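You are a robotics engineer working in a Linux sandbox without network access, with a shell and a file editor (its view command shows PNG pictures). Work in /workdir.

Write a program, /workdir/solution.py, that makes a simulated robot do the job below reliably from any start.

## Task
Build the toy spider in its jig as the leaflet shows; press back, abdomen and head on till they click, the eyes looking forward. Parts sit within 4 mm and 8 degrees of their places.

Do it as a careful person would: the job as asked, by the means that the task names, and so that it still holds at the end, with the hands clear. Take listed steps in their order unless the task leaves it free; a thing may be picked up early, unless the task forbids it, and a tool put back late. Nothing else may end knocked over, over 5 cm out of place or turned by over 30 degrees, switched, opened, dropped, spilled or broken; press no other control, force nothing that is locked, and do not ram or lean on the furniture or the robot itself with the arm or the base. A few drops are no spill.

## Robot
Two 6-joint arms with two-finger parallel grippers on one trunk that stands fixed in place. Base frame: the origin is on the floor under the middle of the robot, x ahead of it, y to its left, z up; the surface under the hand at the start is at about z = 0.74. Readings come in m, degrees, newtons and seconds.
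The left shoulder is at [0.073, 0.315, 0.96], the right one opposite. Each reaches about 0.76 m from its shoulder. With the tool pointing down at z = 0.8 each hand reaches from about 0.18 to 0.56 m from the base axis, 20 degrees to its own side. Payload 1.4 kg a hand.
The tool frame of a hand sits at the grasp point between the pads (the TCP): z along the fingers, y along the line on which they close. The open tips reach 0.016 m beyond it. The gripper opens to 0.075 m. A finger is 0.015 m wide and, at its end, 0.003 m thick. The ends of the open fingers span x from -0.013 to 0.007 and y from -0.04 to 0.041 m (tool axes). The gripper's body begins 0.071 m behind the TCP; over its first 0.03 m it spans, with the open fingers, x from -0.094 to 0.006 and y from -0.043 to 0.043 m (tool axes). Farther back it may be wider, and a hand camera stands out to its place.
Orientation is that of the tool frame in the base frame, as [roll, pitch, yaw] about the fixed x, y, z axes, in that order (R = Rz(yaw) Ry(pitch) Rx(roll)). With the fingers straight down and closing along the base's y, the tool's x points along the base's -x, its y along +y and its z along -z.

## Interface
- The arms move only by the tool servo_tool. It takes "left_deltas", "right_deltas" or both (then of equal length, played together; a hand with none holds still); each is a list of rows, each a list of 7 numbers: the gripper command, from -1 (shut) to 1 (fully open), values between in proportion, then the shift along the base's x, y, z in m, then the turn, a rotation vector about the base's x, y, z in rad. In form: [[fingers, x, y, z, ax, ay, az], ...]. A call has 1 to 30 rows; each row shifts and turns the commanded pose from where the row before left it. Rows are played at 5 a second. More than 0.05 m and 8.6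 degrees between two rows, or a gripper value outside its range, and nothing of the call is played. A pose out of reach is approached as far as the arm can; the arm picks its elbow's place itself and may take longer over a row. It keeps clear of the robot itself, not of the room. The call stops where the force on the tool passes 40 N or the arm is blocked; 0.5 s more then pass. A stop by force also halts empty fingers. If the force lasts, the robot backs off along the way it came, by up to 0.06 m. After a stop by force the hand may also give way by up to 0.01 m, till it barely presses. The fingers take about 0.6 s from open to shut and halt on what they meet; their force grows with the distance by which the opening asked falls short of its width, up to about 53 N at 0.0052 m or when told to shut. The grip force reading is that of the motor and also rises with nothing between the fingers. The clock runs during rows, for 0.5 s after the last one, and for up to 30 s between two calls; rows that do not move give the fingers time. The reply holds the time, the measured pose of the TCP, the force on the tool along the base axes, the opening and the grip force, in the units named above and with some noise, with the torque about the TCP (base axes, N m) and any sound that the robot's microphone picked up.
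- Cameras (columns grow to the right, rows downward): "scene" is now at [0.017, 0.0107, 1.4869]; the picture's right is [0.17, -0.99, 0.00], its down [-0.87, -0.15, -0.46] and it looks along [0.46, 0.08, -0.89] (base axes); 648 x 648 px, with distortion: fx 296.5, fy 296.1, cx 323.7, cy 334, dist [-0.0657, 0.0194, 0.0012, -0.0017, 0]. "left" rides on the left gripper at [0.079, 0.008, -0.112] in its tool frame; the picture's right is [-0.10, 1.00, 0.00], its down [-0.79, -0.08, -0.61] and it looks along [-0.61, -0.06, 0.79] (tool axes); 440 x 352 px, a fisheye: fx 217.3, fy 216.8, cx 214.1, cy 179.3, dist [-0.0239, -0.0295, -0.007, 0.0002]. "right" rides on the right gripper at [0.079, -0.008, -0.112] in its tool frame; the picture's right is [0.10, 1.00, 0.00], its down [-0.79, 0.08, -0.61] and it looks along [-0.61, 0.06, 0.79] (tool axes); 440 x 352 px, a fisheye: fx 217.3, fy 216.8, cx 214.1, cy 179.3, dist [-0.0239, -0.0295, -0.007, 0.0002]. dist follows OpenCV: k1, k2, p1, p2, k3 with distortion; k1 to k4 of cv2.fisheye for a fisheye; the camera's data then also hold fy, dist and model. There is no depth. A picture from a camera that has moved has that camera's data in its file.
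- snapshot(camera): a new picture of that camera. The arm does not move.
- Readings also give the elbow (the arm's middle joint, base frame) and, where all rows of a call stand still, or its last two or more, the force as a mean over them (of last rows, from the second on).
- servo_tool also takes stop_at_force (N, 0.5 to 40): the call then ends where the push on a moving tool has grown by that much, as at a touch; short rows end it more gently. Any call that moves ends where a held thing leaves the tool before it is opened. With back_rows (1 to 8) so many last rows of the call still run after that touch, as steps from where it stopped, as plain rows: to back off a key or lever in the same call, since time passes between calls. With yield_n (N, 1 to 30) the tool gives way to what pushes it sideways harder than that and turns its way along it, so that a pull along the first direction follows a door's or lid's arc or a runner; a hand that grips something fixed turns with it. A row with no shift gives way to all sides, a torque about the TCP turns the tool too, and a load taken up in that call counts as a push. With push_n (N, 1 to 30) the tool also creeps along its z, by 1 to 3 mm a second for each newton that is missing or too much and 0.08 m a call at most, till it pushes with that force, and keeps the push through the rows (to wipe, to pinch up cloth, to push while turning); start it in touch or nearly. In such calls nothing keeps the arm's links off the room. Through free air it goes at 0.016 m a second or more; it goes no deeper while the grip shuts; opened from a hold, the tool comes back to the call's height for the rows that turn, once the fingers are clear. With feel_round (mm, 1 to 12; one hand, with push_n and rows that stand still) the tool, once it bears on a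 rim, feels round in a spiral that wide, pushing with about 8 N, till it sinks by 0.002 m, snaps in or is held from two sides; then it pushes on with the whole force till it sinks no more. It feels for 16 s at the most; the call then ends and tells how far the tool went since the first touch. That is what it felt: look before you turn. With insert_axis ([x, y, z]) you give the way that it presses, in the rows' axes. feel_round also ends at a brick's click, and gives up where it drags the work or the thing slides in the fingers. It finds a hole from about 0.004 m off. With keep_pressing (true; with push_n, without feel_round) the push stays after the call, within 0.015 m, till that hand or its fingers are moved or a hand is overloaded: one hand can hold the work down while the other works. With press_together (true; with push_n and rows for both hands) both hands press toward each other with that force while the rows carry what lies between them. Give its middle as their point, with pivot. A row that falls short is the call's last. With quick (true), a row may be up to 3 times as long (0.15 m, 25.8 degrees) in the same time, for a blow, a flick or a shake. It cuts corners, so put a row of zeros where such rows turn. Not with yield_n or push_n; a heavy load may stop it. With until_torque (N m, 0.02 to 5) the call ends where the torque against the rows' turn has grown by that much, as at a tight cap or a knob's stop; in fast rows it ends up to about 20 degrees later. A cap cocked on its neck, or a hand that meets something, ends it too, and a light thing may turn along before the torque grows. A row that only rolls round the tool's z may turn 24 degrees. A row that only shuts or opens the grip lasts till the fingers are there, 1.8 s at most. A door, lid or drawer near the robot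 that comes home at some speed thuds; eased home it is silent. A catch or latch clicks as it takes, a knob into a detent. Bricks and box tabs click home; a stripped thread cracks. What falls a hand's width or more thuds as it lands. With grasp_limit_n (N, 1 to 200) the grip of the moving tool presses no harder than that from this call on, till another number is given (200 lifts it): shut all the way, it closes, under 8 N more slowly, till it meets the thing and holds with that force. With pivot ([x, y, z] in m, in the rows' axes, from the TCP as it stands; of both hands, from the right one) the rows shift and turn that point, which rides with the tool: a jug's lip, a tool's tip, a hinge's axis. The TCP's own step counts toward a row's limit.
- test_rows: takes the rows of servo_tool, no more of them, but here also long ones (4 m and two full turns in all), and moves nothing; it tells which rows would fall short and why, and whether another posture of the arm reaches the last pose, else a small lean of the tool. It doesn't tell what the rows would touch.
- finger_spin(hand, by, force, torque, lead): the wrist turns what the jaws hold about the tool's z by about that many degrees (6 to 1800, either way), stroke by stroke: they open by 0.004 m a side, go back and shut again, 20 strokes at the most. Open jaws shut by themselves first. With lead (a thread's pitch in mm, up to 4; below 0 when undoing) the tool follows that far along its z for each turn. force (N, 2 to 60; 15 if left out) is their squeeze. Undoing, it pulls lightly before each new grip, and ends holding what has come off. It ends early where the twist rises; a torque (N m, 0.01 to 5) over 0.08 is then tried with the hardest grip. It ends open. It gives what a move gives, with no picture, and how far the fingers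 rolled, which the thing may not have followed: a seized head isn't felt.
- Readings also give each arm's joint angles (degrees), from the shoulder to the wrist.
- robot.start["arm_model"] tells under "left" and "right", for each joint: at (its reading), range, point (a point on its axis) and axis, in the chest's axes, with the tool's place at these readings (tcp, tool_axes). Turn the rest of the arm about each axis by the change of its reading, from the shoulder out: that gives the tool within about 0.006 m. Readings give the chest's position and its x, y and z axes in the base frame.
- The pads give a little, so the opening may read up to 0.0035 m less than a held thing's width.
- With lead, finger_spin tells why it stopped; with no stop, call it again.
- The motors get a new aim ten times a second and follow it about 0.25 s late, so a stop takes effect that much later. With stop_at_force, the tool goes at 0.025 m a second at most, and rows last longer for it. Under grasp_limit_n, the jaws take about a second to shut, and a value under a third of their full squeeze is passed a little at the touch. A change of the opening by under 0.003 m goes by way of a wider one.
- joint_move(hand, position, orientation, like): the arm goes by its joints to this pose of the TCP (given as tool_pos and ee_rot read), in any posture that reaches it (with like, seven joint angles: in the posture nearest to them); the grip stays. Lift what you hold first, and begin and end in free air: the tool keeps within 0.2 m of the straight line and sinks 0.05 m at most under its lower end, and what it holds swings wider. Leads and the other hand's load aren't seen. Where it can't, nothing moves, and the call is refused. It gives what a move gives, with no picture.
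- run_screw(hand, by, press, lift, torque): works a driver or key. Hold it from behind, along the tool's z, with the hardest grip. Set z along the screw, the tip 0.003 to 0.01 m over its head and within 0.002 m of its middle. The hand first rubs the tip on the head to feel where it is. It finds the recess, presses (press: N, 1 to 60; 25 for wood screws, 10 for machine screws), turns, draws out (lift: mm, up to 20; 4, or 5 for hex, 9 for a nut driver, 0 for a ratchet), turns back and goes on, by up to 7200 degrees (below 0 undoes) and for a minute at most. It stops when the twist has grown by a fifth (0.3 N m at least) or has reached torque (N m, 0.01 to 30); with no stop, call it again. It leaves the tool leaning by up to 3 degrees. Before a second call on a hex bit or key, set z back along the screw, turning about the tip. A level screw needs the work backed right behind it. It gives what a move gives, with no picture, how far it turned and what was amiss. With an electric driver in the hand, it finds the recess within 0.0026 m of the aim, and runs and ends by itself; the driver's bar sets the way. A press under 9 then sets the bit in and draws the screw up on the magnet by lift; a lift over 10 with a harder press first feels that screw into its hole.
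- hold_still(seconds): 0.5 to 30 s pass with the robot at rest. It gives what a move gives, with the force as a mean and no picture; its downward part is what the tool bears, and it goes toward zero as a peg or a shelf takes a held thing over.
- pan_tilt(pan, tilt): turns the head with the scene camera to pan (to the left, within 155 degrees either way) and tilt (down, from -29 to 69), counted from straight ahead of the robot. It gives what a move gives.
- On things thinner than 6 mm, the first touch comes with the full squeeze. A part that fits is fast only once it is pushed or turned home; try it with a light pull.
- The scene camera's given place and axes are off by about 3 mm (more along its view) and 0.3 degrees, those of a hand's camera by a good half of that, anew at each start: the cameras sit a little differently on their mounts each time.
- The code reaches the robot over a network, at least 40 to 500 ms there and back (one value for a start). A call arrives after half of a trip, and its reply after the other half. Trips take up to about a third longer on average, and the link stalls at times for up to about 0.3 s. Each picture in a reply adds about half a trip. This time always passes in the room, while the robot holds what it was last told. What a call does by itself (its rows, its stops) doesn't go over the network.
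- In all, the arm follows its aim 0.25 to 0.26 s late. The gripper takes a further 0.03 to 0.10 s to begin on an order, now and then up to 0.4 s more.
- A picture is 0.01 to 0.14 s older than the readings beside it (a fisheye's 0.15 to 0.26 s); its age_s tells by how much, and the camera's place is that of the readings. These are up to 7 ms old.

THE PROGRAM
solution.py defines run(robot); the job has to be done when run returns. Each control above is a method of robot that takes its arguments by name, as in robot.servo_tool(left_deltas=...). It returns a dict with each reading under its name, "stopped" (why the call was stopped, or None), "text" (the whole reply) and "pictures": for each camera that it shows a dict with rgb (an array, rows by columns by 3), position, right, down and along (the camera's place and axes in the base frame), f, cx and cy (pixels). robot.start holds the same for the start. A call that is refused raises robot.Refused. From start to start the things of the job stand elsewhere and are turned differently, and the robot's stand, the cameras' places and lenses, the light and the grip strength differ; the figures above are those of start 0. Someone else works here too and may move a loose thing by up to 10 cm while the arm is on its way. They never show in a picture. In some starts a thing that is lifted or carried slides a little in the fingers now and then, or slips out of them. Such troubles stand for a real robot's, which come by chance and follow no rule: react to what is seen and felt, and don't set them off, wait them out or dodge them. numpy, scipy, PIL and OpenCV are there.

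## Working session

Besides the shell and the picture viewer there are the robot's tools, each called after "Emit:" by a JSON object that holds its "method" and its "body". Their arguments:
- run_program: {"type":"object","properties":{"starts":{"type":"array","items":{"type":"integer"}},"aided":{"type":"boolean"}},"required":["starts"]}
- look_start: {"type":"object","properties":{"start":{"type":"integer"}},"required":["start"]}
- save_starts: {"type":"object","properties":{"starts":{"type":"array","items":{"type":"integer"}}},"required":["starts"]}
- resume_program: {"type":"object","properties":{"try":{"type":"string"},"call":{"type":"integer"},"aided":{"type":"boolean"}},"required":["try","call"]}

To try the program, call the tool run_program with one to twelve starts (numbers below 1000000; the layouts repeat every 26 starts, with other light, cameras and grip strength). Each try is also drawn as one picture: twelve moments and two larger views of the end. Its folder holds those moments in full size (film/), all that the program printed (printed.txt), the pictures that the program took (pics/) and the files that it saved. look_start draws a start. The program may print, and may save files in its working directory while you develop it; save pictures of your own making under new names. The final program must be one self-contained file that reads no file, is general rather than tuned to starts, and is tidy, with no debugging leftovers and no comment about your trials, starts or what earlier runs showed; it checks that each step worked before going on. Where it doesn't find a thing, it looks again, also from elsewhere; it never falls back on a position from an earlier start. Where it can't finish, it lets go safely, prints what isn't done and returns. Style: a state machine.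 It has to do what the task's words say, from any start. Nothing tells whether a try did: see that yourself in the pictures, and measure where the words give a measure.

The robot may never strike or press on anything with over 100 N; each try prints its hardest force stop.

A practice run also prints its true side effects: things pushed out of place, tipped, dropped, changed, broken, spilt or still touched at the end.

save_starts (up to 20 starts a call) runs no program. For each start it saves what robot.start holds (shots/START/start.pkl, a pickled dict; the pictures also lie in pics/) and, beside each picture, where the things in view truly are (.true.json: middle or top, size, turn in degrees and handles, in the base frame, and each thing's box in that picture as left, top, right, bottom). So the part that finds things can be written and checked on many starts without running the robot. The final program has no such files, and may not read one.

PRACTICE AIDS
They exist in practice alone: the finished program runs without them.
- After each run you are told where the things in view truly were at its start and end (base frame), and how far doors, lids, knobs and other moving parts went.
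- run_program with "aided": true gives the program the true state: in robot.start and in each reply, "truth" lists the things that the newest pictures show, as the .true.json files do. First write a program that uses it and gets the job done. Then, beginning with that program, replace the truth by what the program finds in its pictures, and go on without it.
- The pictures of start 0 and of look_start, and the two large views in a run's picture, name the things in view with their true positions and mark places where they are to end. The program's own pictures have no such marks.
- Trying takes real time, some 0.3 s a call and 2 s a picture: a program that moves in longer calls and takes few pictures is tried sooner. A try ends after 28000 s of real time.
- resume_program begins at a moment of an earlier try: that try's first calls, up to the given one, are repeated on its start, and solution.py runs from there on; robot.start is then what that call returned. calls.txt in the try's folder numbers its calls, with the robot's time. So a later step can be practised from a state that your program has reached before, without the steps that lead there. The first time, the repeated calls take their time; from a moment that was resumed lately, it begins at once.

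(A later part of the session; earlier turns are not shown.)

```bash
cd /workdir && cat src/i_bench.py src/f_fit.py
```

```text
# ---------------------------------------------------------------- what stands on the table

STANDING = spread((6, 6, 0.3), (0.2, 0.2, 4))
LYING = spread((6, 6, 0.3), 4)
IN_JIG = spread((0.7, 0.7, 0.05), (0.05, 0.05, 0.7))
IN_PLACE = spread(1.0, 2.5)
EYE_SPOTS = np.vstack(eyes([(4.0, 18.2)])) * MM


def without_spin(doubt, blank):
    """The turn about its own axis can't be seen of a thing that shows no marks."""
    return doubt * (1, 1, 1, 1, 1, 1e-3 if blank else 1)


class Bench:
    """The things on the table as last seen."""

    def __init__(self):
        self.things, self.belly, self.jig, self.leaflet = [], None, None, None
        self.strays = []        # parts to be sought from close by; what is `missing` is sought from above
        fillings = [list(zip((SHORT_LEG, SHORT_LEG, LONG_LEG, LONG_LEG), SLOTS[::order])) for order in (1, -1)]
        self.missing = [(RACK, fillings)] * 2 + [(shape, [[]]) for shape in (ABDOMEN, BACK, HEAD)]

    def of(self, shape):
        return [t for t in self.things if t.shape is shape]

    def on(self, base):
        return [t for t in self.things if t.base is base]

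    def near(self, point, radius=0.22):
        return [t for t in self.things if norm(t.heart - point) < radius]

    def cloud(self, without=None, to_come=()):
        return np.vstack([apply(t.pose, t.shape.cloud) for t in (*self.things, *to_come) if t is not without])

    def best_group(self, picture, groups, least):
        """Add whichever group of things suits the picture best, if it suits well enough."""
        scores = [snap_to(picture, g, self.near(g[0].heart), slides(g[0].heart, 6, 2, 4, 2), 1.0) for g in groups]
        note("found", groups and groups[0][0].shape.name, np.sort(scores)[::-1][:4] * 100)  # dbg
        if max(scores, default=0) < least:
            return None
        self.things += groups[np.argmax(scores)]
        return groups[np.argmax(scores)]

    def survey(self, picture):
        """Seek whatever is still missing in a picture of the whole table, and tell whether all is there."""
        if not self.belly:
            groups = [[t, Thing(JIG, t.pose)] for t in sweep(picture, BELLY, [], 5, 6, 8) if t.pose[0, 0] > 0]
            if not self.best_group(picture, groups, 0.4):
                return False
            self.belly, self.jig = self.things
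            self.leaflet = Thing(LEAFLET, shifted(self.jig.pose, EX * 0.21))
            shifts = box(steps(0.09, 0.006), steps(0.2, 0.008), (0,))
            snap_to(picture, [self.leaflet], [], motions_about(self.leaflet.heart, np.outer(steps(12, 2) * DEG, UP), shifts), 2)
        wanted, self.missing = self.missing, []
        for shape, fillings in wanted:
            found = sweep(picture, shape, self.things + [self.leaflet], *((7, 6, 4) if shape is RACK else (3, 12, 8)))
            groups = [self.filled(Thing(shape, t.pose @ upright((0, 0, 0), turn)), filling)
                      for t in found for turn in (0, np.pi) for filling in fillings]
            if not self.best_group(picture, groups, 0.3):
                self.missing.append((shape, fillings))
        if not self.missing and not self.of(TWINE):     # no part of the kit, but it would roll away at a touch
            found = sweep(picture, TWINE, self.things + [self.leaflet], 5, 12, 8)
            self.best_group(picture, [[t] for t in found if 0.04 < norm((self.cloud() - t.heart)[:, :2]).min() < 0.2], 0.55)
        return not self.missing

    @staticmethod
    def filled(base, filling):
        legs = [Thing(shape, None) for shape, _ in filling]
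        for leg, (_, slot) in zip(legs, filling):
            leg.seat(base, slot)
        return [base] + legs

    def lose(self, thing):
        """Have a part sought anew, or a rack with whatever stands in it."""
        if thing.shape is RACK:
            self.missing.append((RACK, [[(leg.shape, leg.place) for leg in self.on(thing)]]))
            self.things = [t for t in self.things if thing not in (t, t.base)]
        elif thing not in self.strays:
            thing.base = None
            self.strays.append(thing)

    def regain(self, part):
        """Take back a stray that was found; a leg may have come to stand in a slot or a socket."""
        self.strays.remove(part)
        seats = [(rack, slot) for rack in self.of(RACK) for slot in SLOTS]
        for base, place in seats + [(self.belly, place) for shape, place in STEPS if shape is part.shape]:
            off = difference(part.pose, base.pose @ place)
            if part.shape.is_leg and norm(off[:3]) < 7 * MM and norm(off[3:]) < 10 * DEG:
                part.seat(base, place)

    def sight_jig(self, arm, picture):
        """Correct the arm's pose by the jig, and find the belly in it. Tells whether they were recognised."""
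        first = arm.sighted_at is None
        eye, scene = picture.pose[:3, 3], [t for t in self.near(self.belly.heart) if t is not arm.held]
        if arm.held:
            picture.hidden_by.append((arm.held.shape.solid, picture.pivot @ arm.in_hand))
        swings = steps(9 if first else 3, 0.6) * DEG
        turns = box(swings, swings, steps(4 * first, 2) * DEG) @ facing(unit(self.belly.heart - eye)).T
        motions = motions_about(eye, turns)
        picture.pose = inv(motions[rate(picture, [self.belly, self.jig], scene, motions).argmax()]) @ picture.pose
        self.belly.pose = self.jig.pose
        adjust({picture: spread(8, 4)}, {self.jig: FIXED, self.belly: FIXED}, scene, (6, 4) if first else (4,))
        shares = adjust({picture: spread(3, 1.5)}, {self.jig: FIXED, self.belly: IN_JIG}, scene, (2.5, 1.5))
        T = picture.pose @ inv(arm.mount)
        note("jig", *shares.values(), difference(T, arm.pose) / spread(1, 1), "belly", difference(self.belly.pose, self.jig.pose)[[0, 1, 5]] / (MM, MM, DEG))  # dbg
        recognised = 2 * shares[self.jig] + shares[self.belly] > 1.5
        if recognised:
            arm.correct(T)
        return recognised

    def sight(self, arm, picture, thing):
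        """Find a thing near where it was last seen, and correct the arm's pose by it. Tells whether it is there."""
        scene, legs, before = self.near(thing.heart), self.on(thing), thing.pose
        rack, standing = thing.shape is RACK, tilt(before) < 0.1 * DEG
        if thing.base:
            share = adjust({picture: spread(0.5, 0.2)}, {thing.base: FIXED, thing: IN_PLACE}, scene, (4, 2, 1.5))[thing]
        else:
            snap_to(picture, [thing] + legs, scene, slides(thing.heart, 22 if rack else 36, 2, 6 * (rack or thing.shape.is_leg), 2))
            blank = not self.find_eyes(picture, thing) if standing and thing.shape is HEAD else thing.shape.round
            thing.pivot = pose(thing.pose[:3, :3].T, thing.shape.heart)
            doubt = without_spin(STANDING, blank) if standing else LYING
            share = adjust({picture: spread(2.5, 1) if rack else spread(1, 0.3)}, {thing: doubt}, scene, (5, 3, 1.5))[thing]
            if standing:
                thing.pose = upright((*thing.pose[:2, 3], before[2, 3]), heading(thing.pose[:, 0]))
        T, there = picture.pose @ inv(arm.mount), share > (0.6 if rack else 0.45)
        note("loose", share, thing.shape.name, difference(T, arm.pose) / spread(1, 1), "part", difference(thing.pose, before) / spread(1, 1), truth_of(thing))  # dbg
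        if there:
            arm.correct(T)
        else:
            thing.pose = before
        for leg in legs:
            leg.seat(thing, leg.place)
        return there

    def hunt(self, pictures, part, around):
        """Find a part that may lie any way up in some close pictures, and tell whether it was found."""
        scene = [t for t in self.near(around, 0.35) if t is not part]
        for picture in pictures:
            adjust({picture: spread(3, 1)}, {t: FIXED for t in scene if t.shape in (JIG, RACK)}, scene, (6, 3, 1.5))
        cameras, found = [picture.pose for picture in pictures], []
        for score, T in Hunt(pictures, part.shape, scene + [self.leaflet]).poses(around):
            guess = Thing(part.shape, T)
            doubt = without_spin(spread(4, 10), part.shape.round)
            share = adjust({p: spread(0.5, 0.2) for p in pictures}, {guess: doubt}, scene, (4, 2.5, 1.5, 1))[guess]
            found.append((share + score, share, guess))
            for picture, camera in zip(pictures, cameras):
                picture.pose = camera
        note("hunt", [(round(float(a), 2), round(float(b), 2), round(tilt(g.pose) / DEG)) for a, b, g in sorted(found, key=lambda item: -item[0])[:5]])  # dbg
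        _, share, guess = max(found, key=lambda item: item[0], default=(0, 0, None))
        if share < 0.5:
            return False
        T = guess.pose
        if not part.shape.is_leg and tilt(T) < (8 if part.shape is BACK else 25) * DEG:
            T = upright(guess.heart - part.shape.heart, heading(T[:, 0]))
        part.pose = self.grounded(part.shape, T, scene)
        note("FOUND", tilt(part.pose) / DEG, (part.pose[2, 3] - T[2, 3]) / MM, truth_of(part))  # dbg
        return True

    @staticmethod
    def grounded(shape, T, scene):
        """A pose shifted up or down a little till the part rests on the table, the jig or a rack, if it nearly does."""
        def sunk(points):
            wood = [t.shape.solid.distance(apply(inv(t.pose), points)).min() for t in scene if t.shape.colour == WOOD]
            return points[:, 2].min() < TABLE_Z or min(wood, default=0) < -0.5 * MM

        free = [z for z in steps(6 * MM, 0.5 * MM) if not sunk(apply(T, shape.cloud) + UP * z)]
        return shifted(T, UP * free[0]) if free and free[0] > -5.9 * MM else T

    @staticmethod
    def find_eyes(picture, head):
        """Turn the head till its eyes cover what is not green on it, and tell whether they show."""
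        T = inv(picture.pose) @ head.pose
        redness = picture.tints(0.7)[..., 1]
        green = np.median(picture.sample(redness, picture.project(apply(T, ball(10) * MM + HEAD.heart))))
        turns, scores = steps(180, 5) * DEG, []
        for turn in turns:
            spots = apply(T @ upright((0, 0, 0), turn), EYE_SPOTS)
            shown = np.maximum(-(unit(spots - apply(T, HEAD.heart)) * unit(spots)).sum(1), 0)
            white = np.clip((picture.sample(redness, picture.project(spots)) - green) / 0.25 - 1, -1, 1)
            scores.append(np.mean(shown * white) - 0.04 * min(abs(turn), 1))
        note("eyes", turns[np.argmax(scores)] / DEG, max(scores))  # dbg
        head.pose = head.pose @ upright((0, 0, 0), turns[np.argmax(scores)])
        return max(scores) > 0.17

    def sight_held(self, arm, picture, grasp):
        """Find how the part lies in the fingers, where it may have slid, and tell whether it is seen there."""
        part, scene = arm.held, self.near(arm.held.heart)
        part.pivot = pose(grasp.pose[:3, :3], grasp.point)
        before = shifted(part.pose, -arm.pose[:3, 1] * apply(arm.in_hand, grasp.point)[1])
        doubt = spread((1.0, 0.3, 1.0), 2.5 if part.shape.is_leg else (1, 2, 1))
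        along, found = steps(14, 2) * MM, []
        slid = motions_about(apply(before, grasp.point), np.outer(steps(21, 3) * DEG, arm.pose[:3, 1]),
                             box(along, (0,), along) @ arm.pose[:3, :3].T)
        for motions in (np.eye(4)[None], slid):
            if max(found, default=(0,))[0] < 0.7:
                part.pose = before
                snap_to(picture, [part], scene, motions)
                share = adjust({picture: FIXED}, {part: doubt}, scene, (5, 3, 1.5))[part]
                found.append((share - 0.12 * len(found), len(found), part.pose))
        share, slide, T = max(found)
        note("held", share, twist(inv(arm.pose) @ T @ grasp.pose) / spread(1, 1), arm.width * 1000)  # dbg
        if slide: note("SLID", found[0][0], share)  # dbg
        part.pose = T if share > 0.3 else before
        arm.in_hand = inv(arm.pose) @ part.pose
        return share > 0.3

    def sight_fitted(self, picture, part):
        """Tell whether a part sits in its place on the belly; along the line of sight that shows less well."""
        guess = Thing(part.shape, None)
        guess.seat(self.belly, part.place)
        home, scene = guess.pose, [t for t in self.near(guess.heart) if t is not part]
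        share = adjust({picture: FIXED}, {guess: without_spin(spread((0.7, 0.7, 3), 2.5), part.shape.round)}, scene, (5, 3, 1.5))[guess]
        off, sight = difference(guess.pose, home), unit((home - picture.pose)[:3, 3])
        note("FITTED", part.shape.name, share, off / spread(1, 1), truth_of(guess))  # dbg
        return share > 0.35 and norm(off[:3] - 0.55 * sight * (off[:3] @ sight)) < 3 * MM and norm(off[3:]) < 7 * DEG


# ---------------------------------------------------------------- finding things in pictures

def spread(shift, turn):
    """Standard deviations of a pose, from mm and degrees (one number or one for each axis)."""
    return np.maximum(np.r_[np.broadcast_to(shift, 3) * MM, np.broadcast_to(turn, 3) * DEG], 1e-7)


FIXED = spread(0, 0)
EDGE_NOISE = 0.8    # pixels; generous, since neighbouring samples err alike


def outline_of(picture, thing, scene, most=500):
    others = solids_in(picture, [t for t in scene if t is not thing])
    return Outline(picture, thing.shape.solid, inv(picture.pose) @ thing.pose, others, most)


def adjust(views, things, scene, reaches=(3, 1.5, 1.5)):
    """Move cameras and things till the things' outlines lie on the edges in the pictures.

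    `views` and `things` map each picture and thing to the spread of its present pose; the rest of
    `scene` only hides them. Returns, for each thing, the share of its outline that was found.
    """
    movers = {**views, **things}
    first = {m: m.pose for m in movers}
    columns = {m: np.arange(6) + 6 * i for i, m in enumerate(movers)}
    prior = np.concatenate(list(movers.values())) ** -2
    scene = list(things) + [t for t in scene if t not in things]
    for reach in reaches:
        outlines = {(v, t): outline_of(v, t, scene) for v in views for t in things}
        for (view, thing), outline in outlines.items():
            outline.match(inv(view.pose) @ thing.pose, reach)
        for _ in range(4):
            gone = np.concatenate([twist(inv(first[m] @ m.pivot) @ m.pose @ m.pivot) for m in movers])
            H, g = np.diag(prior), prior * gone
            for (view, thing), outline in outlines.items():
                T = inv(view.pose) @ thing.pose
                misses, points = outline.misses(T), apply(T, outline.points)
                slope = np.stack([outline.misses(shifted(T, 1e-5 * e)) - misses for e in np.eye(3)], 1) / 1e-5
                J = np.hstack([sign * np.c_[slope @ F[:3, :3], np.cross(points - F[:3, 3], slope) @ F[:3, :3]]
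                               for sign, F in ((-1, view.pivot), (1, T @ thing.pivot))])
                weight = outline.weight / (1 + (3 * misses / reach) ** 2) / EDGE_NOISE ** 2
                both = np.r_[columns[view], columns[thing]]
                H[np.ix_(both, both)] += J.T @ (J * weight[:, None])
                g[both] += J.T @ (weight * misses)
            step = -np.linalg.solve(H, g)
            for m in movers:
                m.pose = m.pose @ m.pivot @ nudge(step[columns[m]]) @ inv(m.pivot)
    trace(outlines)  # dbg
    return {t: sum(outlines[v, t].hits(inv(v.pose) @ t.pose) for v in views)
            / (5 + sum(len(outlines[v, t]) for v in views)) for t in things}


def rate(picture, things, scene, motions, blur=1.5, most=60):
    """How well the things would suit the picture after each of many small motions in the room."""
    to_camera = inv(picture.pose)
    scene = list(things) + [t for t in scene if t not in things]
    return np.mean([outline_of(picture, t, scene, most).scores(to_camera @ motions @ t.pose, blur) for t in things], 0)


def steps(span, step):
    return np.arange(-int(span / step), int(span / step) + 1) * step


def motions_about(point, turns, shifts=(0, 0, 0)):
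    """Every combination of a turn (rotation vectors) about a point and a shift."""
    R = Rotation.from_rotvec(np.reshape(turns, (-1, 3))).as_matrix()
    shifts = np.reshape(shifts, (-1, 3))
    motions = np.tile(np.eye(4), (len(R), len(shifts), 1, 1))
    motions[..., :3, :3] = R[:, None]
    motions[..., :3, 3] = (point - R @ point)[:, None] + shifts
    return motions.reshape(-1, 4, 4)


def slides(point, span, step, turn=0.0, turn_step=1.0):
    """Motions on the table: shifts in mm, and turns in degrees about a point."""
    along = steps(span, step) * MM
    return motions_about(point, np.outer(steps(turn, turn_step) * DEG, UP), box(along, along, (0,)))


def snap_to(picture, things, scene, motions, blur=1.5):
    """Give the things whichever of the motions suits the picture best."""
    scores = rate(picture, things, scene, motions, blur)
    for thing in things:
        thing.pose = motions[scores.argmax()] @ thing.pose
    return scores.max()


def table_tint(picture):
    """The tint of the table cloth, which covers most of the ground before the robot."""
    spots = picture.project(apply(inv(picture.pose), box(steps(0.2, 0.02) + 0.45, steps(0.4, 0.02), (TABLE_Z,))))
    return np.median(picture.sample(picture.tints(1.0), spots[picture.covers(spots)]), axis=0)


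def looks(picture, colour, strictness=1.0):
    """A mask of the pixels that may have this colour."""
    light, red, blue = np.moveaxis(picture.tints(1.0) - table_tint(picture), -1, 0) / strictness
    masks = {WOOD: (red > 0.13) & (blue < 0.05), BROWN: (red > 0.13) & (blue < 0.05) & (light < -0.15),
             ORANGE: (red > 0.4) & (blue < 0.05), BLACK: (np.abs(red * strictness - 0.15) < 0.3) & (light < -0.25),
             PURPLE: (red > 0.15) & (blue > 0.25), GREEN: (red < -0.15) & (blue < -0.12)}
    return masks[colour].astype(np.float32)


def solids_in(picture, scene):
    return [(t.shape.solid, inv(picture.pose) @ t.pose) for t in scene] + picture.hidden_by


def best_apart(scores, items, alike, keep):
    """The few best items of which no two are alike."""
    chosen, order = [], np.argsort(-np.asarray(scores))
    while len(order) and len(chosen) < keep:
        chosen.append(items[order[0]])
        order = order[~alike(items[order], chosen[-1])]
    return chosen


def sweep(picture, shape, scene, step, turn_step, keep=4):
    """Seek an upright thing anywhere on the table, in steps of mm and degrees; returns the best few."""
    to_camera = inv(picture.pose)
    mask = looks(picture, shape.colour)
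    places = box(steps(0.34, step * MM) + 0.5, steps(0.66, step * MM), (TABLE_Z + shape.heart[2],))
    for radius, count, least, most in ((0.2, 3, 0.3, 1), (0.55, 8, 0.5, 1), (1.7, 12, 0, 0.5)):
        spots = picture.project(apply(to_camera, places[:, None] + ring(radius * shape.radius, n=count)))
        share = (picture.sample(mask, spots) * picture.covers(spots)).mean(1)
        places = places[(share >= least) & (share <= most)]
    depth, colour, _ = cast(solids_in(picture, scene), unit(apply(to_camera, places)))
    places = places[(depth > norm(apply(to_camera, places))) & (colour != shape.colour)]
    tiles, found = np.floor(places[:, :2] / 0.15) @ (1, 100), []
    for tile in np.unique(tiles):
        here = places[tiles == tile]
        middle = here.mean(0)
        motions = motions_about(middle, np.outer(steps(0 if shape.round else 2, 1) * turn_step * DEG, UP), here - middle)
        for yaw in np.arange(0, 1 if shape.round else 360, 5 * turn_step) * DEG:
            T = upright(middle, yaw) @ pose(p=-shape.heart)
            scores = rate(picture, [Thing(shape, T)], scene, motions, most=40)
            found += [(scores[i], Thing(shape, motions[i] @ T)) for i in np.argsort(-scores)[:40]]
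    best = []
    for _, thing in sorted(found, key=lambda item: -item[0]):
        if len(best) < keep and all(norm(thing.heart - b.heart) > 0.025 or thing.pose[:3, 0] @ b.pose[:3, 0] < 0.5
                                    for b in best):
            best.append(thing)
    return best


def directions(count):
    """Unit vectors spread evenly to all sides."""
    z, turn = 1 - (2 * np.arange(count) + 1) / count, np.arange(count) * np.pi * (3 - 5 ** 0.5)
    return np.c_[np.sqrt(1 - z * z) * np.cos(turn), np.sqrt(1 - z * z) * np.sin(turn), z]


class Hunt:
    """Seeks a part that may lie any way up, by its colour in pictures from several places."""

    def __init__(self, pictures, shape, scene):
        self.pictures, self.shape, self.masks = pictures, shape, []
        for picture in pictures:
            mask = looks(picture, shape.colour, 1.6)
            rows, cols = np.nonzero(mask)
            if len(rows):
                known = cast(solids_in(picture, scene), picture.rays(np.c_[cols, rows]))[1]
                mask[rows, cols] = ~np.isin(known, (shape.colour, HOLE, PAPER, ROBOT)) & picture.covers(np.c_[cols, rows], 12)
            self.masks.append(cv2.GaussianBlur(mask, (0, 0), 2.0 if shape.is_leg else 1.2))
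        if shape.is_leg:
            self.points, self.signs = thinned(shape.cloud, 6 * MM) - shape.heart, 1
        else:
            ways = directions(250)
            depth, colour = np.hstack([shape.solid.cast(shape.heart + 0.1 * way, -way[None]) for way in ways])
            self.points, self.signs = (0.1 - depth[:, None]) * ways, np.where(colour == shape.colour, 1, -1)

    def colour_at(self, points):
        """From -1 to 1, in each picture, whether some points of the room show the part's colour."""
        return np.array([2 * picture.sample(mask, picture.project(apply(inv(picture.pose), points))) - 1
                         for picture, mask in zip(self.pictures, self.masks)])

    def suits(self, turns, hearts):
        """How well the part's colours suit the pictures at many poses."""
        points = self.points @ turns.transpose(0, 2, 1)
        total = 0
        for picture, seen in zip(self.pictures, self.colour_at(points + hearts[:, None])):
            shown = 1 if self.shape.is_leg else 4 * np.maximum(unit(points) @ unit(picture.pose[:3, 3] - hearts[0]), 0)
            total += (seen * shown * self.signs).mean(1) / len(self.pictures)
        return total

    def hearts(self, around):
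        """The likeliest places of the part's heart."""
        places = box(around[0] + steps(0.2, 3 * MM), around[1] + steps(0.2, 3 * MM),
                     TABLE_Z + np.arange(0.8 * min(self.shape.radius, self.shape.heart[2]), 0.07, 3 * MM))
        ways, radius = directions(14), self.shape.radius
        places = places[np.max([self.colour_at(places + 0.2 * radius * way) for way in ways[::3]], 0).min(0) > 0]
        ball_ = radius * np.vstack([0.5 * ways, 0.9 * directions(40)])
        scores = self.colour_at(places[:, None] + ball_).mean(2).min(0)
        good = scores > max(-0.2, scores.max(initial=0) - 0.6)
        return best_apart(scores[good], places[good], lambda a, b: norm(a - b) < 1.2 * radius, 8 if self.shape.is_leg else 2)

    def poses(self, around):
        """The likeliest poses of the part, each with its score."""
        spins = [rot(UP * spin * DEG) for spin in range(0, 1 if self.shape.round else 360, 12)]
        turns = np.array([facing(way) @ spins for way in directions(250)]).reshape(-1, 3, 3)
        found = []
        for heart in self.hearts(around):
            scores = self.suits(turns, heart[None])
            for R in best_apart(scores, turns, lambda a, b: (a * b).sum((1, 2)) > 2.5, 3 if self.shape.is_leg else 12):
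                found.append(self.climb(R, heart))
        return sorted(found, key=lambda item: -item[0])[:12]

    def climb(self, R, heart):
        """Improve a pose by ever smaller steps."""
        ways = np.vstack([np.zeros(6), np.eye(6), -np.eye(6)])
        for size in np.repeat((1, 0.5, 0.25), 6):
            tried = ways * spread(2 * size, 6 * size)
            turns, hearts = Rotation.from_rotvec(tried[:, 3:]).as_matrix() @ R, heart + tried[:, :3]
            scores = self.suits(turns, hearts)
            R, heart = turns[scores.argmax()], hearts[scores.argmax()]
        return scores.max(), pose(R, heart - R @ self.shape.heart)
```

```bash
cd /workdir && cat src/a_geo.py src/b_cam.py src/c_solid.py src/e_shapes.py
```

```text
import collections
import enum
import itertools

import cv2
import numpy as np
from scipy.optimize import linear_sum_assignment
from scipy.spatial import ConvexHull, cKDTree
from scipy.spatial.transform import Rotation

MM = 0.001
DEG = np.pi / 180
EX, EY, UP = np.eye(3)
HANDS = ("left", "right")


# ---------------------------------------------------------------- rigid motions

def unit(v):
    v = np.asarray(v, float)
    return v / np.maximum(np.linalg.norm(v, axis=-1, keepdims=True), 1e-12)


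def rot(vector):
    return cv2.Rodrigues(np.asarray(vector, float))[0]


def rotvec(R):
    return Rotation.from_matrix(R).as_rotvec()


def pose(R=None, p=(0, 0, 0)):
    T = np.eye(4)
    if R is not None:
        T[:3, :3] = R
    T[:3, 3] = p
    return T


def upright(p, yaw=0.0):
    return pose(rot(UP * yaw), p)


def inv(T):
    return pose(T[:3, :3].T, -T[:3, :3].T @ T[:3, 3])


def apply(T, points):
    return np.asarray(points) @ T[:3, :3].T + T[:3, 3]


def shifted(T, d):
    return pose(T[:3, :3], T[:3, 3] + d)


def nudge(d):
    """The motion with shift d[:3] and rotation vector d[3:]."""
    return pose(rot(d[3:]), d[:3])


def twist(T):
    """The inverse of nudge."""
    return np.r_[T[:3, 3], rotvec(T[:3, :3])]


def heading(v):
    return np.arctan2(v[1], v[0])


def level(angle):
    return np.array([np.cos(angle), np.sin(angle), 0.0])


def wrap(angle):
    return (angle + np.pi) % (2 * np.pi) - np.pi


def tilt(T):
    return np.arccos(np.clip(T[2, 2], -1, 1))


def thinned(points, cell):
    return points[np.unique((points / cell).round(), axis=0, return_index=True)[1]]


def norm(v):
    return np.linalg.norm(v, axis=-1)


# ---------------------------------------------------------------- pictures

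class Picture:
    """A picture with its lens and the camera's pose.

    `pivot` is the frame about which that pose errs, and `hidden_by` lists the robot's own solids
    in the way; both are given in the camera's frame.
    """

    def __init__(self, data):
        self.rgb = np.asarray(data["rgb"], np.float32)
        self.focal = np.array([data["f"], data.get("fy", data["f"])])
        self.middle = np.array([data["cx"], data["cy"]])
        self.dist = np.asarray(data.get("dist", np.zeros(5)), float)
        self.fisheye = data.get("model") == "fisheye"
        axes = np.c_[data["right"], data["down"], data["along"]]
        self.pose = pose(Rotation.from_matrix(axes).as_matrix(), data["position"])
        self.pivot, self.hidden_by, self.maps = np.eye(4), [], {}

    def project(self, points):
        """Pixels of points that are given in the camera's frame."""
        x, y, z = np.moveaxis(np.asarray(points), -1, 0)
        if self.fisheye:
            r = np.maximum(np.hypot(x, y), 1e-9)
            t = np.minimum(np.arctan2(r, z), 1.35)
            s = t * np.polyval(np.r_[self.dist[::-1], 1], t * t) / r
            u, v = x * s, y * s
        else:
            k1, k2, p1, p2, k3 = self.dist
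            x, y = x / np.maximum(z, 1e-3), y / np.maximum(z, 1e-3)
            r2 = x * x + y * y
            s = 1 + r2 * (k1 + r2 * (k2 + r2 * k3))
            u = x * s + 2 * p1 * x * y + p2 * (r2 + 2 * x * x)
            v = y * s + p1 * (r2 + 2 * y * y) + 2 * p2 * x * y
        return np.stack([u, v], -1) * self.focal + self.middle

    def rays(self, pixels):
        """Unit directions, in the camera's frame, of some pixels."""
        flat = ((np.asarray(pixels, float) - self.middle) / self.focal).reshape(-1, 1, 2)
        undistort = cv2.fisheye.undistortPoints if self.fisheye else cv2.undistortPoints
        xy = undistort(flat, np.eye(3), self.dist)[:, 0]
        return unit(np.c_[xy, np.ones(len(xy))])

    def covers(self, pixels, margin=4):
        rows, cols = self.rgb.shape[:2]
        inside = ((pixels > margin) & (pixels < np.array([cols, rows]) - 1 - margin)).all(-1)
        if self.fisheye:
            inside &= norm((pixels - self.middle) / self.focal) < 1.0 - margin / self.focal[0]
        return inside

    def tints(self, blur):
        if blur not in self.maps:
            self.maps[blur] = tint(cv2.GaussianBlur(self.rgb, (0, 0), blur))
        return self.maps[blur]

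    @staticmethod
    def sample(image, pixels):
        count = pixels.size // 2
        grid = np.zeros((count // 1024 + 1, 1024, 2), np.float32)
        grid.reshape(-1, 2)[:count] = pixels.reshape(-1, 2)
        values = cv2.remap(image, grid, None, cv2.INTER_LINEAR, borderMode=cv2.BORDER_REPLICATE)
        return values.reshape((-1,) + image.shape[2:])[:count].reshape(pixels.shape[:-1] + image.shape[2:])


# ---------------------------------------------------------------- solids and their outlines

TABLE, WOOD, PURPLE, HOLE, ORANGE, BLACK, GREEN, WHITE, PAPER, BROWN, ROBOT = range(11)
PALETTE = np.array([(172, 180, 148), (170, 128, 86), (85, 52, 112), (32, 18, 42), (200, 85, 32), (48, 41, 37),
                    (68, 122, 38), (195, 180, 160), (240, 231, 210), (105, 80, 52), (48, 45, 38)], np.float32)


def tint(rgb):
    """Brightness and two hues on a log scale, where light and colour cast only add constants."""
    r, g, b = np.moveaxis(np.log(rgb + 18.0), -1, 0)
    return np.stack([0.2 * (r + g + b), 1.3 * (r - g), 0.8 * (b - g)], -1)


TINTS = tint(PALETTE)


def ring(radius, z=0.0, n=48):
    a = (np.arange(n) + 0.5) * 2 * np.pi / n
    return np.c_[radius * np.cos(a), radius * np.sin(a), np.full(n, z)]


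def box(xs, ys, zs):
    return np.array(list(itertools.product(xs, ys, zs)), float)


def drum(radius, z0, z1, n=48):
    return np.vstack([ring(radius, z0, n), ring(radius, z1, n)])


def ball(radius, z0=None, z1=None, n=16):
    """A ball about the origin, or its slice between two heights."""
    low = np.arcsin(max(-0.995, -1 if z0 is None else z0 / radius))
    high = np.arcsin(min(0.995, 1 if z1 is None else z1 / radius))
    angles = np.linspace(low, high, 2 + int((high - low) * n / (2 * np.pi)))
    return np.vstack([ring(radius * np.cos(a), radius * np.sin(a), n) for a in angles])


def facing(direction):
    """A rotation that takes z into the given direction."""
    axis = np.cross(UP, direction) + 1e-9 * EX
    return rot(unit(axis) * np.arctan2(norm(axis), direction[2]))


def rod(a, b, radius):
    a, b = np.asarray(a, float), np.asarray(b, float)
    ends = np.vstack([ball(radius, z1=0), ball(radius, z0=0) + UP * norm(b - a)])
    return ends @ facing(b - a).T + a


class Solid:
    """A union of convex pieces, each (corners in mm, colour), sampled along all their edges."""

    def __init__(self, pieces, step=1.2):
        self.corners = np.vstack([corners for corners, _ in pieces]) * MM
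        self.pieces, rows, first = [], [], 0
        for corners, colour in pieces:
            hull = ConvexHull(corners * MM)
            middle = (hull.min_bound + hull.max_bound) / 2
            planes = hull.equations[np.unique(hull.equations.round(6), axis=0, return_index=True)[1]]
            self.pieces.append((planes, colour, middle, norm(hull.points - middle).max()))
            for face, k in itertools.product(range(len(hull.simplices)), range(3)):
                other = hull.neighbors[face, k]
                n1, n2 = hull.equations[face, :3], hull.equations[other, :3]
                if other > face and n1 @ n2 < 1 - 1e-7:
                    i, j = hull.simplices[face, k - 1], hull.simplices[face, k - 2]
                    length = norm(corners[i] - corners[j])
                    count = int(length / step + 0.75)
                    rows += [(first + i, first + j, (m + 0.5) / count, colour, *n1, *n2) for m in range(count)]
            first += len(corners)
        rows = np.array(rows)
        self.ends, self.share = rows[:, :2].astype(int), rows[:, 2:3]
        a, b = self.corners[self.ends[:, 0]], self.corners[self.ends[:, 1]]
        self.points, self.tangents = a + self.share * (b - a), unit(b - a)
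        self.colours, self.n1, self.n2 = rows[:, 3].astype(int), rows[:, 4:7], rows[:, 7:]
        self.sharp = (self.n1 * self.n2).sum(1) < 0.85

    def edges(self, eye):
        """The samples that may lie on an outline seen from `eye`, and their outward directions."""
        sight = eye - self.points
        front1, front2 = (sight * self.n1).sum(1) > 0, (sight * self.n2).sum(1) > 0
        index = np.flatnonzero((front1 != front2) | (self.sharp & front1))
        sight, mean = unit(sight[index]), self.n1[index] + self.n2[index]
        across = unit(np.cross(self.tangents[index], sight))
        across *= np.sign((across * mean).sum(1, keepdims=True))
        smooth = unit(mean - sight * (mean * sight).sum(1, keepdims=True))
        return index, np.where(self.sharp[index, None], across, smooth)

    def cast(self, eye, rays):
        """Distance and colour of the first piece that each ray meets."""
        depth, colours = np.full(len(rays), np.inf), np.full(len(rays), TABLE)
        for planes, colour, middle, radius in self.pieces:
            offset = middle - eye
            near = np.flatnonzero(offset @ offset - np.maximum(rays @ offset, 0) ** 2 < radius ** 2)
            if len(near):
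                slope = rays[near] @ planes[:, :3].T + 1e-12
                t = -(planes[:, :3] @ eye + planes[:, 3]) / slope
                enter, leave = np.where(slope < 0, t, 0).max(1), np.where(slope > 0, t, np.inf).min(1)
                hit = (enter < leave) & (enter < depth[near])
                depth[near[hit]], colours[near[hit]] = enter[hit], colour
        return depth, colours

    def distance(self, points):
        """A lower bound of each point's distance from the solid, below zero inside it."""
        return np.min([(points @ p[:, :3].T + p[:, 3]).max(1) for p, _, _, _ in self.pieces], axis=0)


def cast(scene, rays):
    """Depth, colour and owner along rays; `scene` lists (solid, pose in the camera's frame)."""
    depth, colour, owner = np.full(len(rays), np.inf), np.full(len(rays), TABLE), np.full(len(rays), -1)
    for number, (solid, T) in enumerate(scene):
        distance, met = solid.cast(inv(T)[:3, 3], rays @ T[:3, :3])
        nearer = distance < depth
        depth[nearer], colour[nearer], owner[nearer] = distance[nearer], met[nearer], number
    return depth, colour, owner


class Outline:
    """The colour edges that a solid at pose T (camera frame) should show among other solids."""

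    def __init__(self, picture, solid, T, others=(), most=500):
        self.picture = picture
        eye = inv(T)[:3, 3]
        index, outward = solid.edges(eye)
        seen = np.flatnonzero(picture.covers(picture.project(apply(T, solid.points[index]))))
        seen = seen[np.linspace(0, len(seen) - 1, min(len(seen), 2 * most)).astype(int)]
        index, outward = index[seen], outward[seen]
        points = solid.points[index]
        outward = outward * (norm(points - eye) / picture.focal[0])[:, None]
        probes = np.vstack([points + k * outward for k in (-2.0, -0.5, 0.5, 3.0)])
        _, colour, owner = cast([(solid, T), *others], unit(apply(T, probes)))
        colour, owner = colour.reshape(4, -1), owner.reshape(4, -1)
        good = (colour[0] == colour[1]) & (colour[2] == colour[3]) & (colour[1] != colour[2])
        good &= (owner[1] == 0) & (colour[2] != ROBOT)
        good &= (colour[1] == solid.colours[index]) | ((owner[2] == 0) & (colour[2] == solid.colours[index]))
        step = TINTS[colour[1]] - TINTS[colour[2]]
        good &= norm(step) > 0.2
        self.index, self.points, self.outward, self.step = index[good], points[good], outward[good], step[good]

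    def __len__(self):
        return len(self.points)

    def normals(self, T):
        points = apply(T, self.points)
        along = np.cross(unit(points), self.outward @ T[:3, :3].T)
        tangent = unit(self.picture.project(points + along) - self.picture.project(points))
        return np.c_[tangent[:, 1], -tangent[:, 0]]

    def likeness(self, change):
        """How well changes of tint across the edges (samples x places x 3) suit the expected ones."""
        size = norm(self.step)[:, None]
        along = np.maximum((change * self.step[:, None]).sum(-1) / size, 0)
        return np.minimum(along / (0.7 * size), 1) * (along / (norm(change) + 1e-6)) ** 2

    def scores(self, poses, blur=1.5):
        """Mean likeness of the outline at each of many poses near its own."""
        if len(self) == 0:
            return np.zeros(len(poses))
        image, results = self.picture.tints(blur), []
        for chunk in np.array_split(np.asarray(poses), 1 + len(poses) * len(self) // 200000):
            spots = []
            for side in (-1, 1):
                points = self.points + side * (1 + 0.8 * blur) * self.outward
                points = (chunk[:, :3, :3] @ points.T).transpose(2, 0, 1) + chunk[:, :3, 3]
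                spots.append(self.picture.sample(image, self.picture.project(points)))
            results.append(self.likeness(spots[0] - spots[1]).sum(0) / (len(self) + 3))
        return np.concatenate(results)

    def match(self, T, reach):
        """Seek each edge within `reach` pixels of where pose T puts it."""
        uv, self.normal = self.picture.project(apply(T, self.points)), self.normals(T)
        if len(self) == 0:
            self.found, self.weight = uv, np.zeros(0)
            return
        offsets = np.arange(-int(2 * reach) - 6, int(2 * reach) + 7) * 0.5
        line = uv[:, None] + offsets[:, None] * self.normal[:, None]
        side = 0.6 * self.normal[:, None, ::-1] * (1, -1)
        profile = sum(self.picture.sample(self.picture.rgb, line + k * side) for k in (-1, 0, 1)) / 3
        tints, offsets = tint(profile), offsets[3:-3]
        like = self.likeness(tints[:, :-6] - tints[:, 6:])
        slope = norm(profile[:, 1:-5] - profile[:, 5:-1])
        before, here, after = slope[:, :-2], slope[:, 1:-1], slope[:, 2:]
        like, offsets = like[:, 1:-1] * ((here >= before) & (here > after)), offsets[1:-1]
        best = (like * np.sqrt(here) * np.exp(-0.5 * (offsets / (reach + 0.5)) ** 2)).argmax(1)
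        pick = np.arange(len(best)), best
        bend = np.maximum(2 * here[pick] - before[pick] - after[pick], 1e-6)
        offset = offsets[best] + np.clip(0.25 * (after[pick] - before[pick]) / bend, -0.5, 0.5)
        self.found = uv + offset[:, None] * self.normal
        self.weight = np.clip((like[pick] - 0.12) / 0.3, 0, 1)

    def misses(self, T):
        return ((self.picture.project(apply(T, self.points)) - self.found) * self.normal).sum(1)

    def hits(self, T):
        """How many samples were found where pose T puts them."""
        return np.count_nonzero((np.abs(self.misses(T)) < 1.0) & (self.weight > 0.2))


# ---------------------------------------------------------------- the shapes of the kit and the hand (mm)

TABLE_Z = 0.74
TAB = 11 * MM                       # how far a leg's tab reaches into its socket
HIP = np.array([13.2, 0, 1.8])      # where a leg's thigh begins
LEAFLET_SIZE = np.array([140.0, 210, 265])      # how far it leans back, half its width, its height


def lathe(profile, n=48):
    return np.vstack([ring(radius, z, n) for radius, z in profile])


class Shape:
    """A kind of thing. `heart` is the point by which it is sought, `radius` its reach round that point."""

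    def __init__(self, name, pieces, colour=ROBOT, heart=(0, 0, 0), radius=0, step=1.2, round_=False, ankle=None):
        self.name, self.solid, self.colour, self.round = name, Solid(pieces, step), colour, round_
        self.heart, self.radius, self.is_leg = np.array(heart) * MM, radius * MM, ankle is not None
        self.ankle = ankle * MM if self.is_leg else None
        self.cloud = thinned(self.solid.points, 3 * MM)
        self.rests = (EY, -EY) if self.is_leg else (UP,)        # what points up when it is laid down

    def tipping_axis(self, rest, up):
        """The axis that turns one upward direction toward another; a leg turns over with its knee on top."""
        return unit(np.cross(rest, UP if self.is_leg else up) + 1e-6 * EX)


def leg_shape(name, colour, knee, ankle, foot):
    """A leg in the x-z plane; the origin is where its tab meets the hip plate."""
    knee, ankle, foot = (np.array([x, 0, z]) for x, z in (knee, ankle, foot))
    pieces = [box((-3.9, 15), (-3.1, 3.1), (0, 5.3)), box((-3.8, 3.8), (-3.1, 3.1), (-TAB / MM, 1)),
              rod(HIP, knee, 3), drum(7, -5.5, 5.5, 24)[:, (0, 2, 1)] + knee,
              rod(knee, ankle, 3), ball(3.9) + ankle, rod(ankle, foot, 2.7)]
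    return Shape(name, [(piece, colour) for piece in pieces], colour, knee, 7, 1.0, ankle=ankle)


def eyes(profile):
    """Two discs on the face of the head, which looks along x."""
    turns = [rot(UP * side * 26.7 * DEG) @ rot(EY * 70.8 * DEG) for side in (-1, 1)]
    return [lathe(profile, 24) @ R.T + (0, 0, 16.9) for R in turns]


def head_shape():
    pieces = [(lathe([(10.4, 0), (16.4, 10.3), (17.2, 18.7), (14.7, 26), (12, 29.5), (4, 33.2)]), GREEN), PEG_HOLE]
    pieces += [(disc, WHITE) for disc in eyes([(5.7, 16.2), (5.7, 17.3), (5.3, 18.2)])]
    pieces += [(disc, BLACK) for disc in eyes([(2.3, 18.2), (2.3, 18.7)])]
    return Shape("head", pieces, GREEN, (0, 0, 17.5), 17, 0.8)


def abdomen_shape():
    radii, heights = (10.7, 23, 25, 23.2, 18.7, 8.2), (0, 11.4, 24.7, 32.8, 41.5, 48)
    bands, pieces = (0, 14.8, 19.2, 26, 30.4, 37, 41.5, 48), [PEG_HOLE]
    for low, high, colour in zip(bands, bands[1:], itertools.cycle((ORANGE, BLACK))):
        levels = np.unique(np.clip(heights, low, high))
        pieces.append((lathe(zip(np.interp(levels, heights, radii), levels)), colour))
    return Shape("abdomen", pieces, ORANGE, (0, 0, 24), 25, round_=True)


def finger_shape(side):
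    """The gripping face lies at y = 0."""
    levels = [box((back, front), (side * 0.7, side * thick), (z,)) for z, back, front, thick in (
        (16, -5.9, 2.9, 2), (13, -10.4, 5.6, 2.6), (-5, -24.4, 4.7, 6.2), (-22, -37, 4.7, 11.7),
        (-42, -60, 4.7, 20.3), (-62, -60, 4.7, 28))]
    return Shape("finger", [(np.vstack(part), ROBOT) for part in (levels[:3], levels[2:4], levels[3:])], step=1.5)


SOCKETS = {angle: upright(level(angle * DEG) * 23 * MM + UP * 22.1 * MM, angle * DEG)
           for angle in (45, 75, 105, 135, -45, -75, -105, -135)}
SLOTS = [upright(np.array([-39.8, y, 22]) * MM) for y in (69, 23, -23, -69)]
PEG_HOLE = (drum(4.3, -0.02, 0.02, 24), HOLE)

SHORT_LEG = leg_shape("short leg", ORANGE, (33.1, 35.7), (60.2, 15.4), (72.1, -13.9))
LONG_LEG = leg_shape("long leg", BLACK, (40.0, 39.9), (73.2, 15.3), (87.9, -13.7))
BACK = Shape("back", [(lathe([(27.3, 0.3), (27.3, 10), (24.4, 15.4), (21, 18.8), (10.6, 23.7)], 64), BLACK)],
             BLACK, (0, 0, 8), 28, round_=True)
ABDOMEN, HEAD = abdomen_shape(), head_shape()
BELLY = Shape("belly", [(piece, PURPLE) for piece in (
    drum(32, 6, 22.1, 96), box((-64.3, 71.3), (-11.6, 11.6), (6, 18)), drum(12, 20, 29), drum(3.9, 20, 38, 16),
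    drum(3.9, 10, 27, 16) + (-53, 0, 0), drum(3.9, 10, 27, 16) + (60, 0, 0))]
    + [(apply(T, box((-4.43, 4.43), (-3.42, 3.42), (-0.02, 0.02)) * MM) / MM, HOLE) for T in SOCKETS.values()],
    PURPLE, (0, 0, 22), 32)
JIG = Shape("jig", [(piece, WOOD) for piece in (
    box((-105, 105), (-112, 112), (0, 6)), box((-71, -65.3), (-11, 11), (6, 12.4)),
    *(box(xs, (side * 12.5, side * 17.5), (6, 12.4)) for xs in ((-62, -43.5), (45.5, 69)) for side in (-1, 1)))],
    WOOD, step=4)
LEAFLET = Shape("leaflet", [(np.vstack([box((0, 2), (0,), (0,)) + LEAFLET_SIZE * (top, side, top)
                                        for top in (0, 1) for side in (-1, 1)]), PAPER)], PAPER, step=8)
RACK = Shape("rack", [(box((-60, 60), (-92, 92), (0, 5.1)), WOOD), (np.vstack(
    [drum(4, 0, 22, 16) + (x, y, 0) for x in (-53, -27.4) for y in (-85.8, 85.8)]), WOOD)], WOOD, (0, 0, 5), 75, 3)
TWINE = Shape("twine", [(ball(37, n=32) + (0, 0, 36), BROWN)], BROWN, (0, 0, 36), 37, 4, round_=True)
FINGERS = {side: finger_shape(side) for side in (-1, 1)}
PALM = Shape("palm", [(piece, ROBOT) for piece in (
    box((-62, 7), (-40, 40), (-56, -72)), box((-94, 7), (-48, 48), (-68, -104)),
    drum(34, -205, -100, 12) + (-44.5, 0, 0))], step=8)
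CAMERA = Shape("camera", [(rod((-15, 0, -135), (85, 0, -130), 9), ROBOT)] + [
    (drum(11, -24, 0, 12) @ rot(-37.6 * DEG * EY).T + (79, y, -112.6), ROBOT) for y in (-8, 8)], step=8)

# The leaflet's steps: each kind of part with its place on the belly.
STEPS = [(SHORT_LEG, SOCKETS[angle]) for angle in (75, 105, -75, -105)]
STEPS += [(LONG_LEG, SOCKETS[angle]) for angle in (-45, -135, 45, 135)]
STEPS += [(BACK, upright((0, 0, 29 * MM))), (ABDOMEN, upright((60 * MM, 0, 18 * MM))),
          (HEAD, upright((-53 * MM, 0, 18 * MM), np.pi))]


class Thing:
    """A shape at a pose in the room. That pose errs about `pivot`, which is given in the shape's frame."""

    def __init__(self, shape, T):
        self.shape, self.pose, self.pivot = shape, T, pose(p=shape.heart)
        self.base, self.place = None, None      # the rack or belly on which it sits, and its place there
        self.failed = []                        # the grasps that did not work on it

    @property
    def heart(self):
        return apply(self.pose, self.shape.heart)

    def seat(self, base, place):
        self.base, self.place, self.pose, self.pivot = base, place, base.pose @ place, np.eye(4)
```

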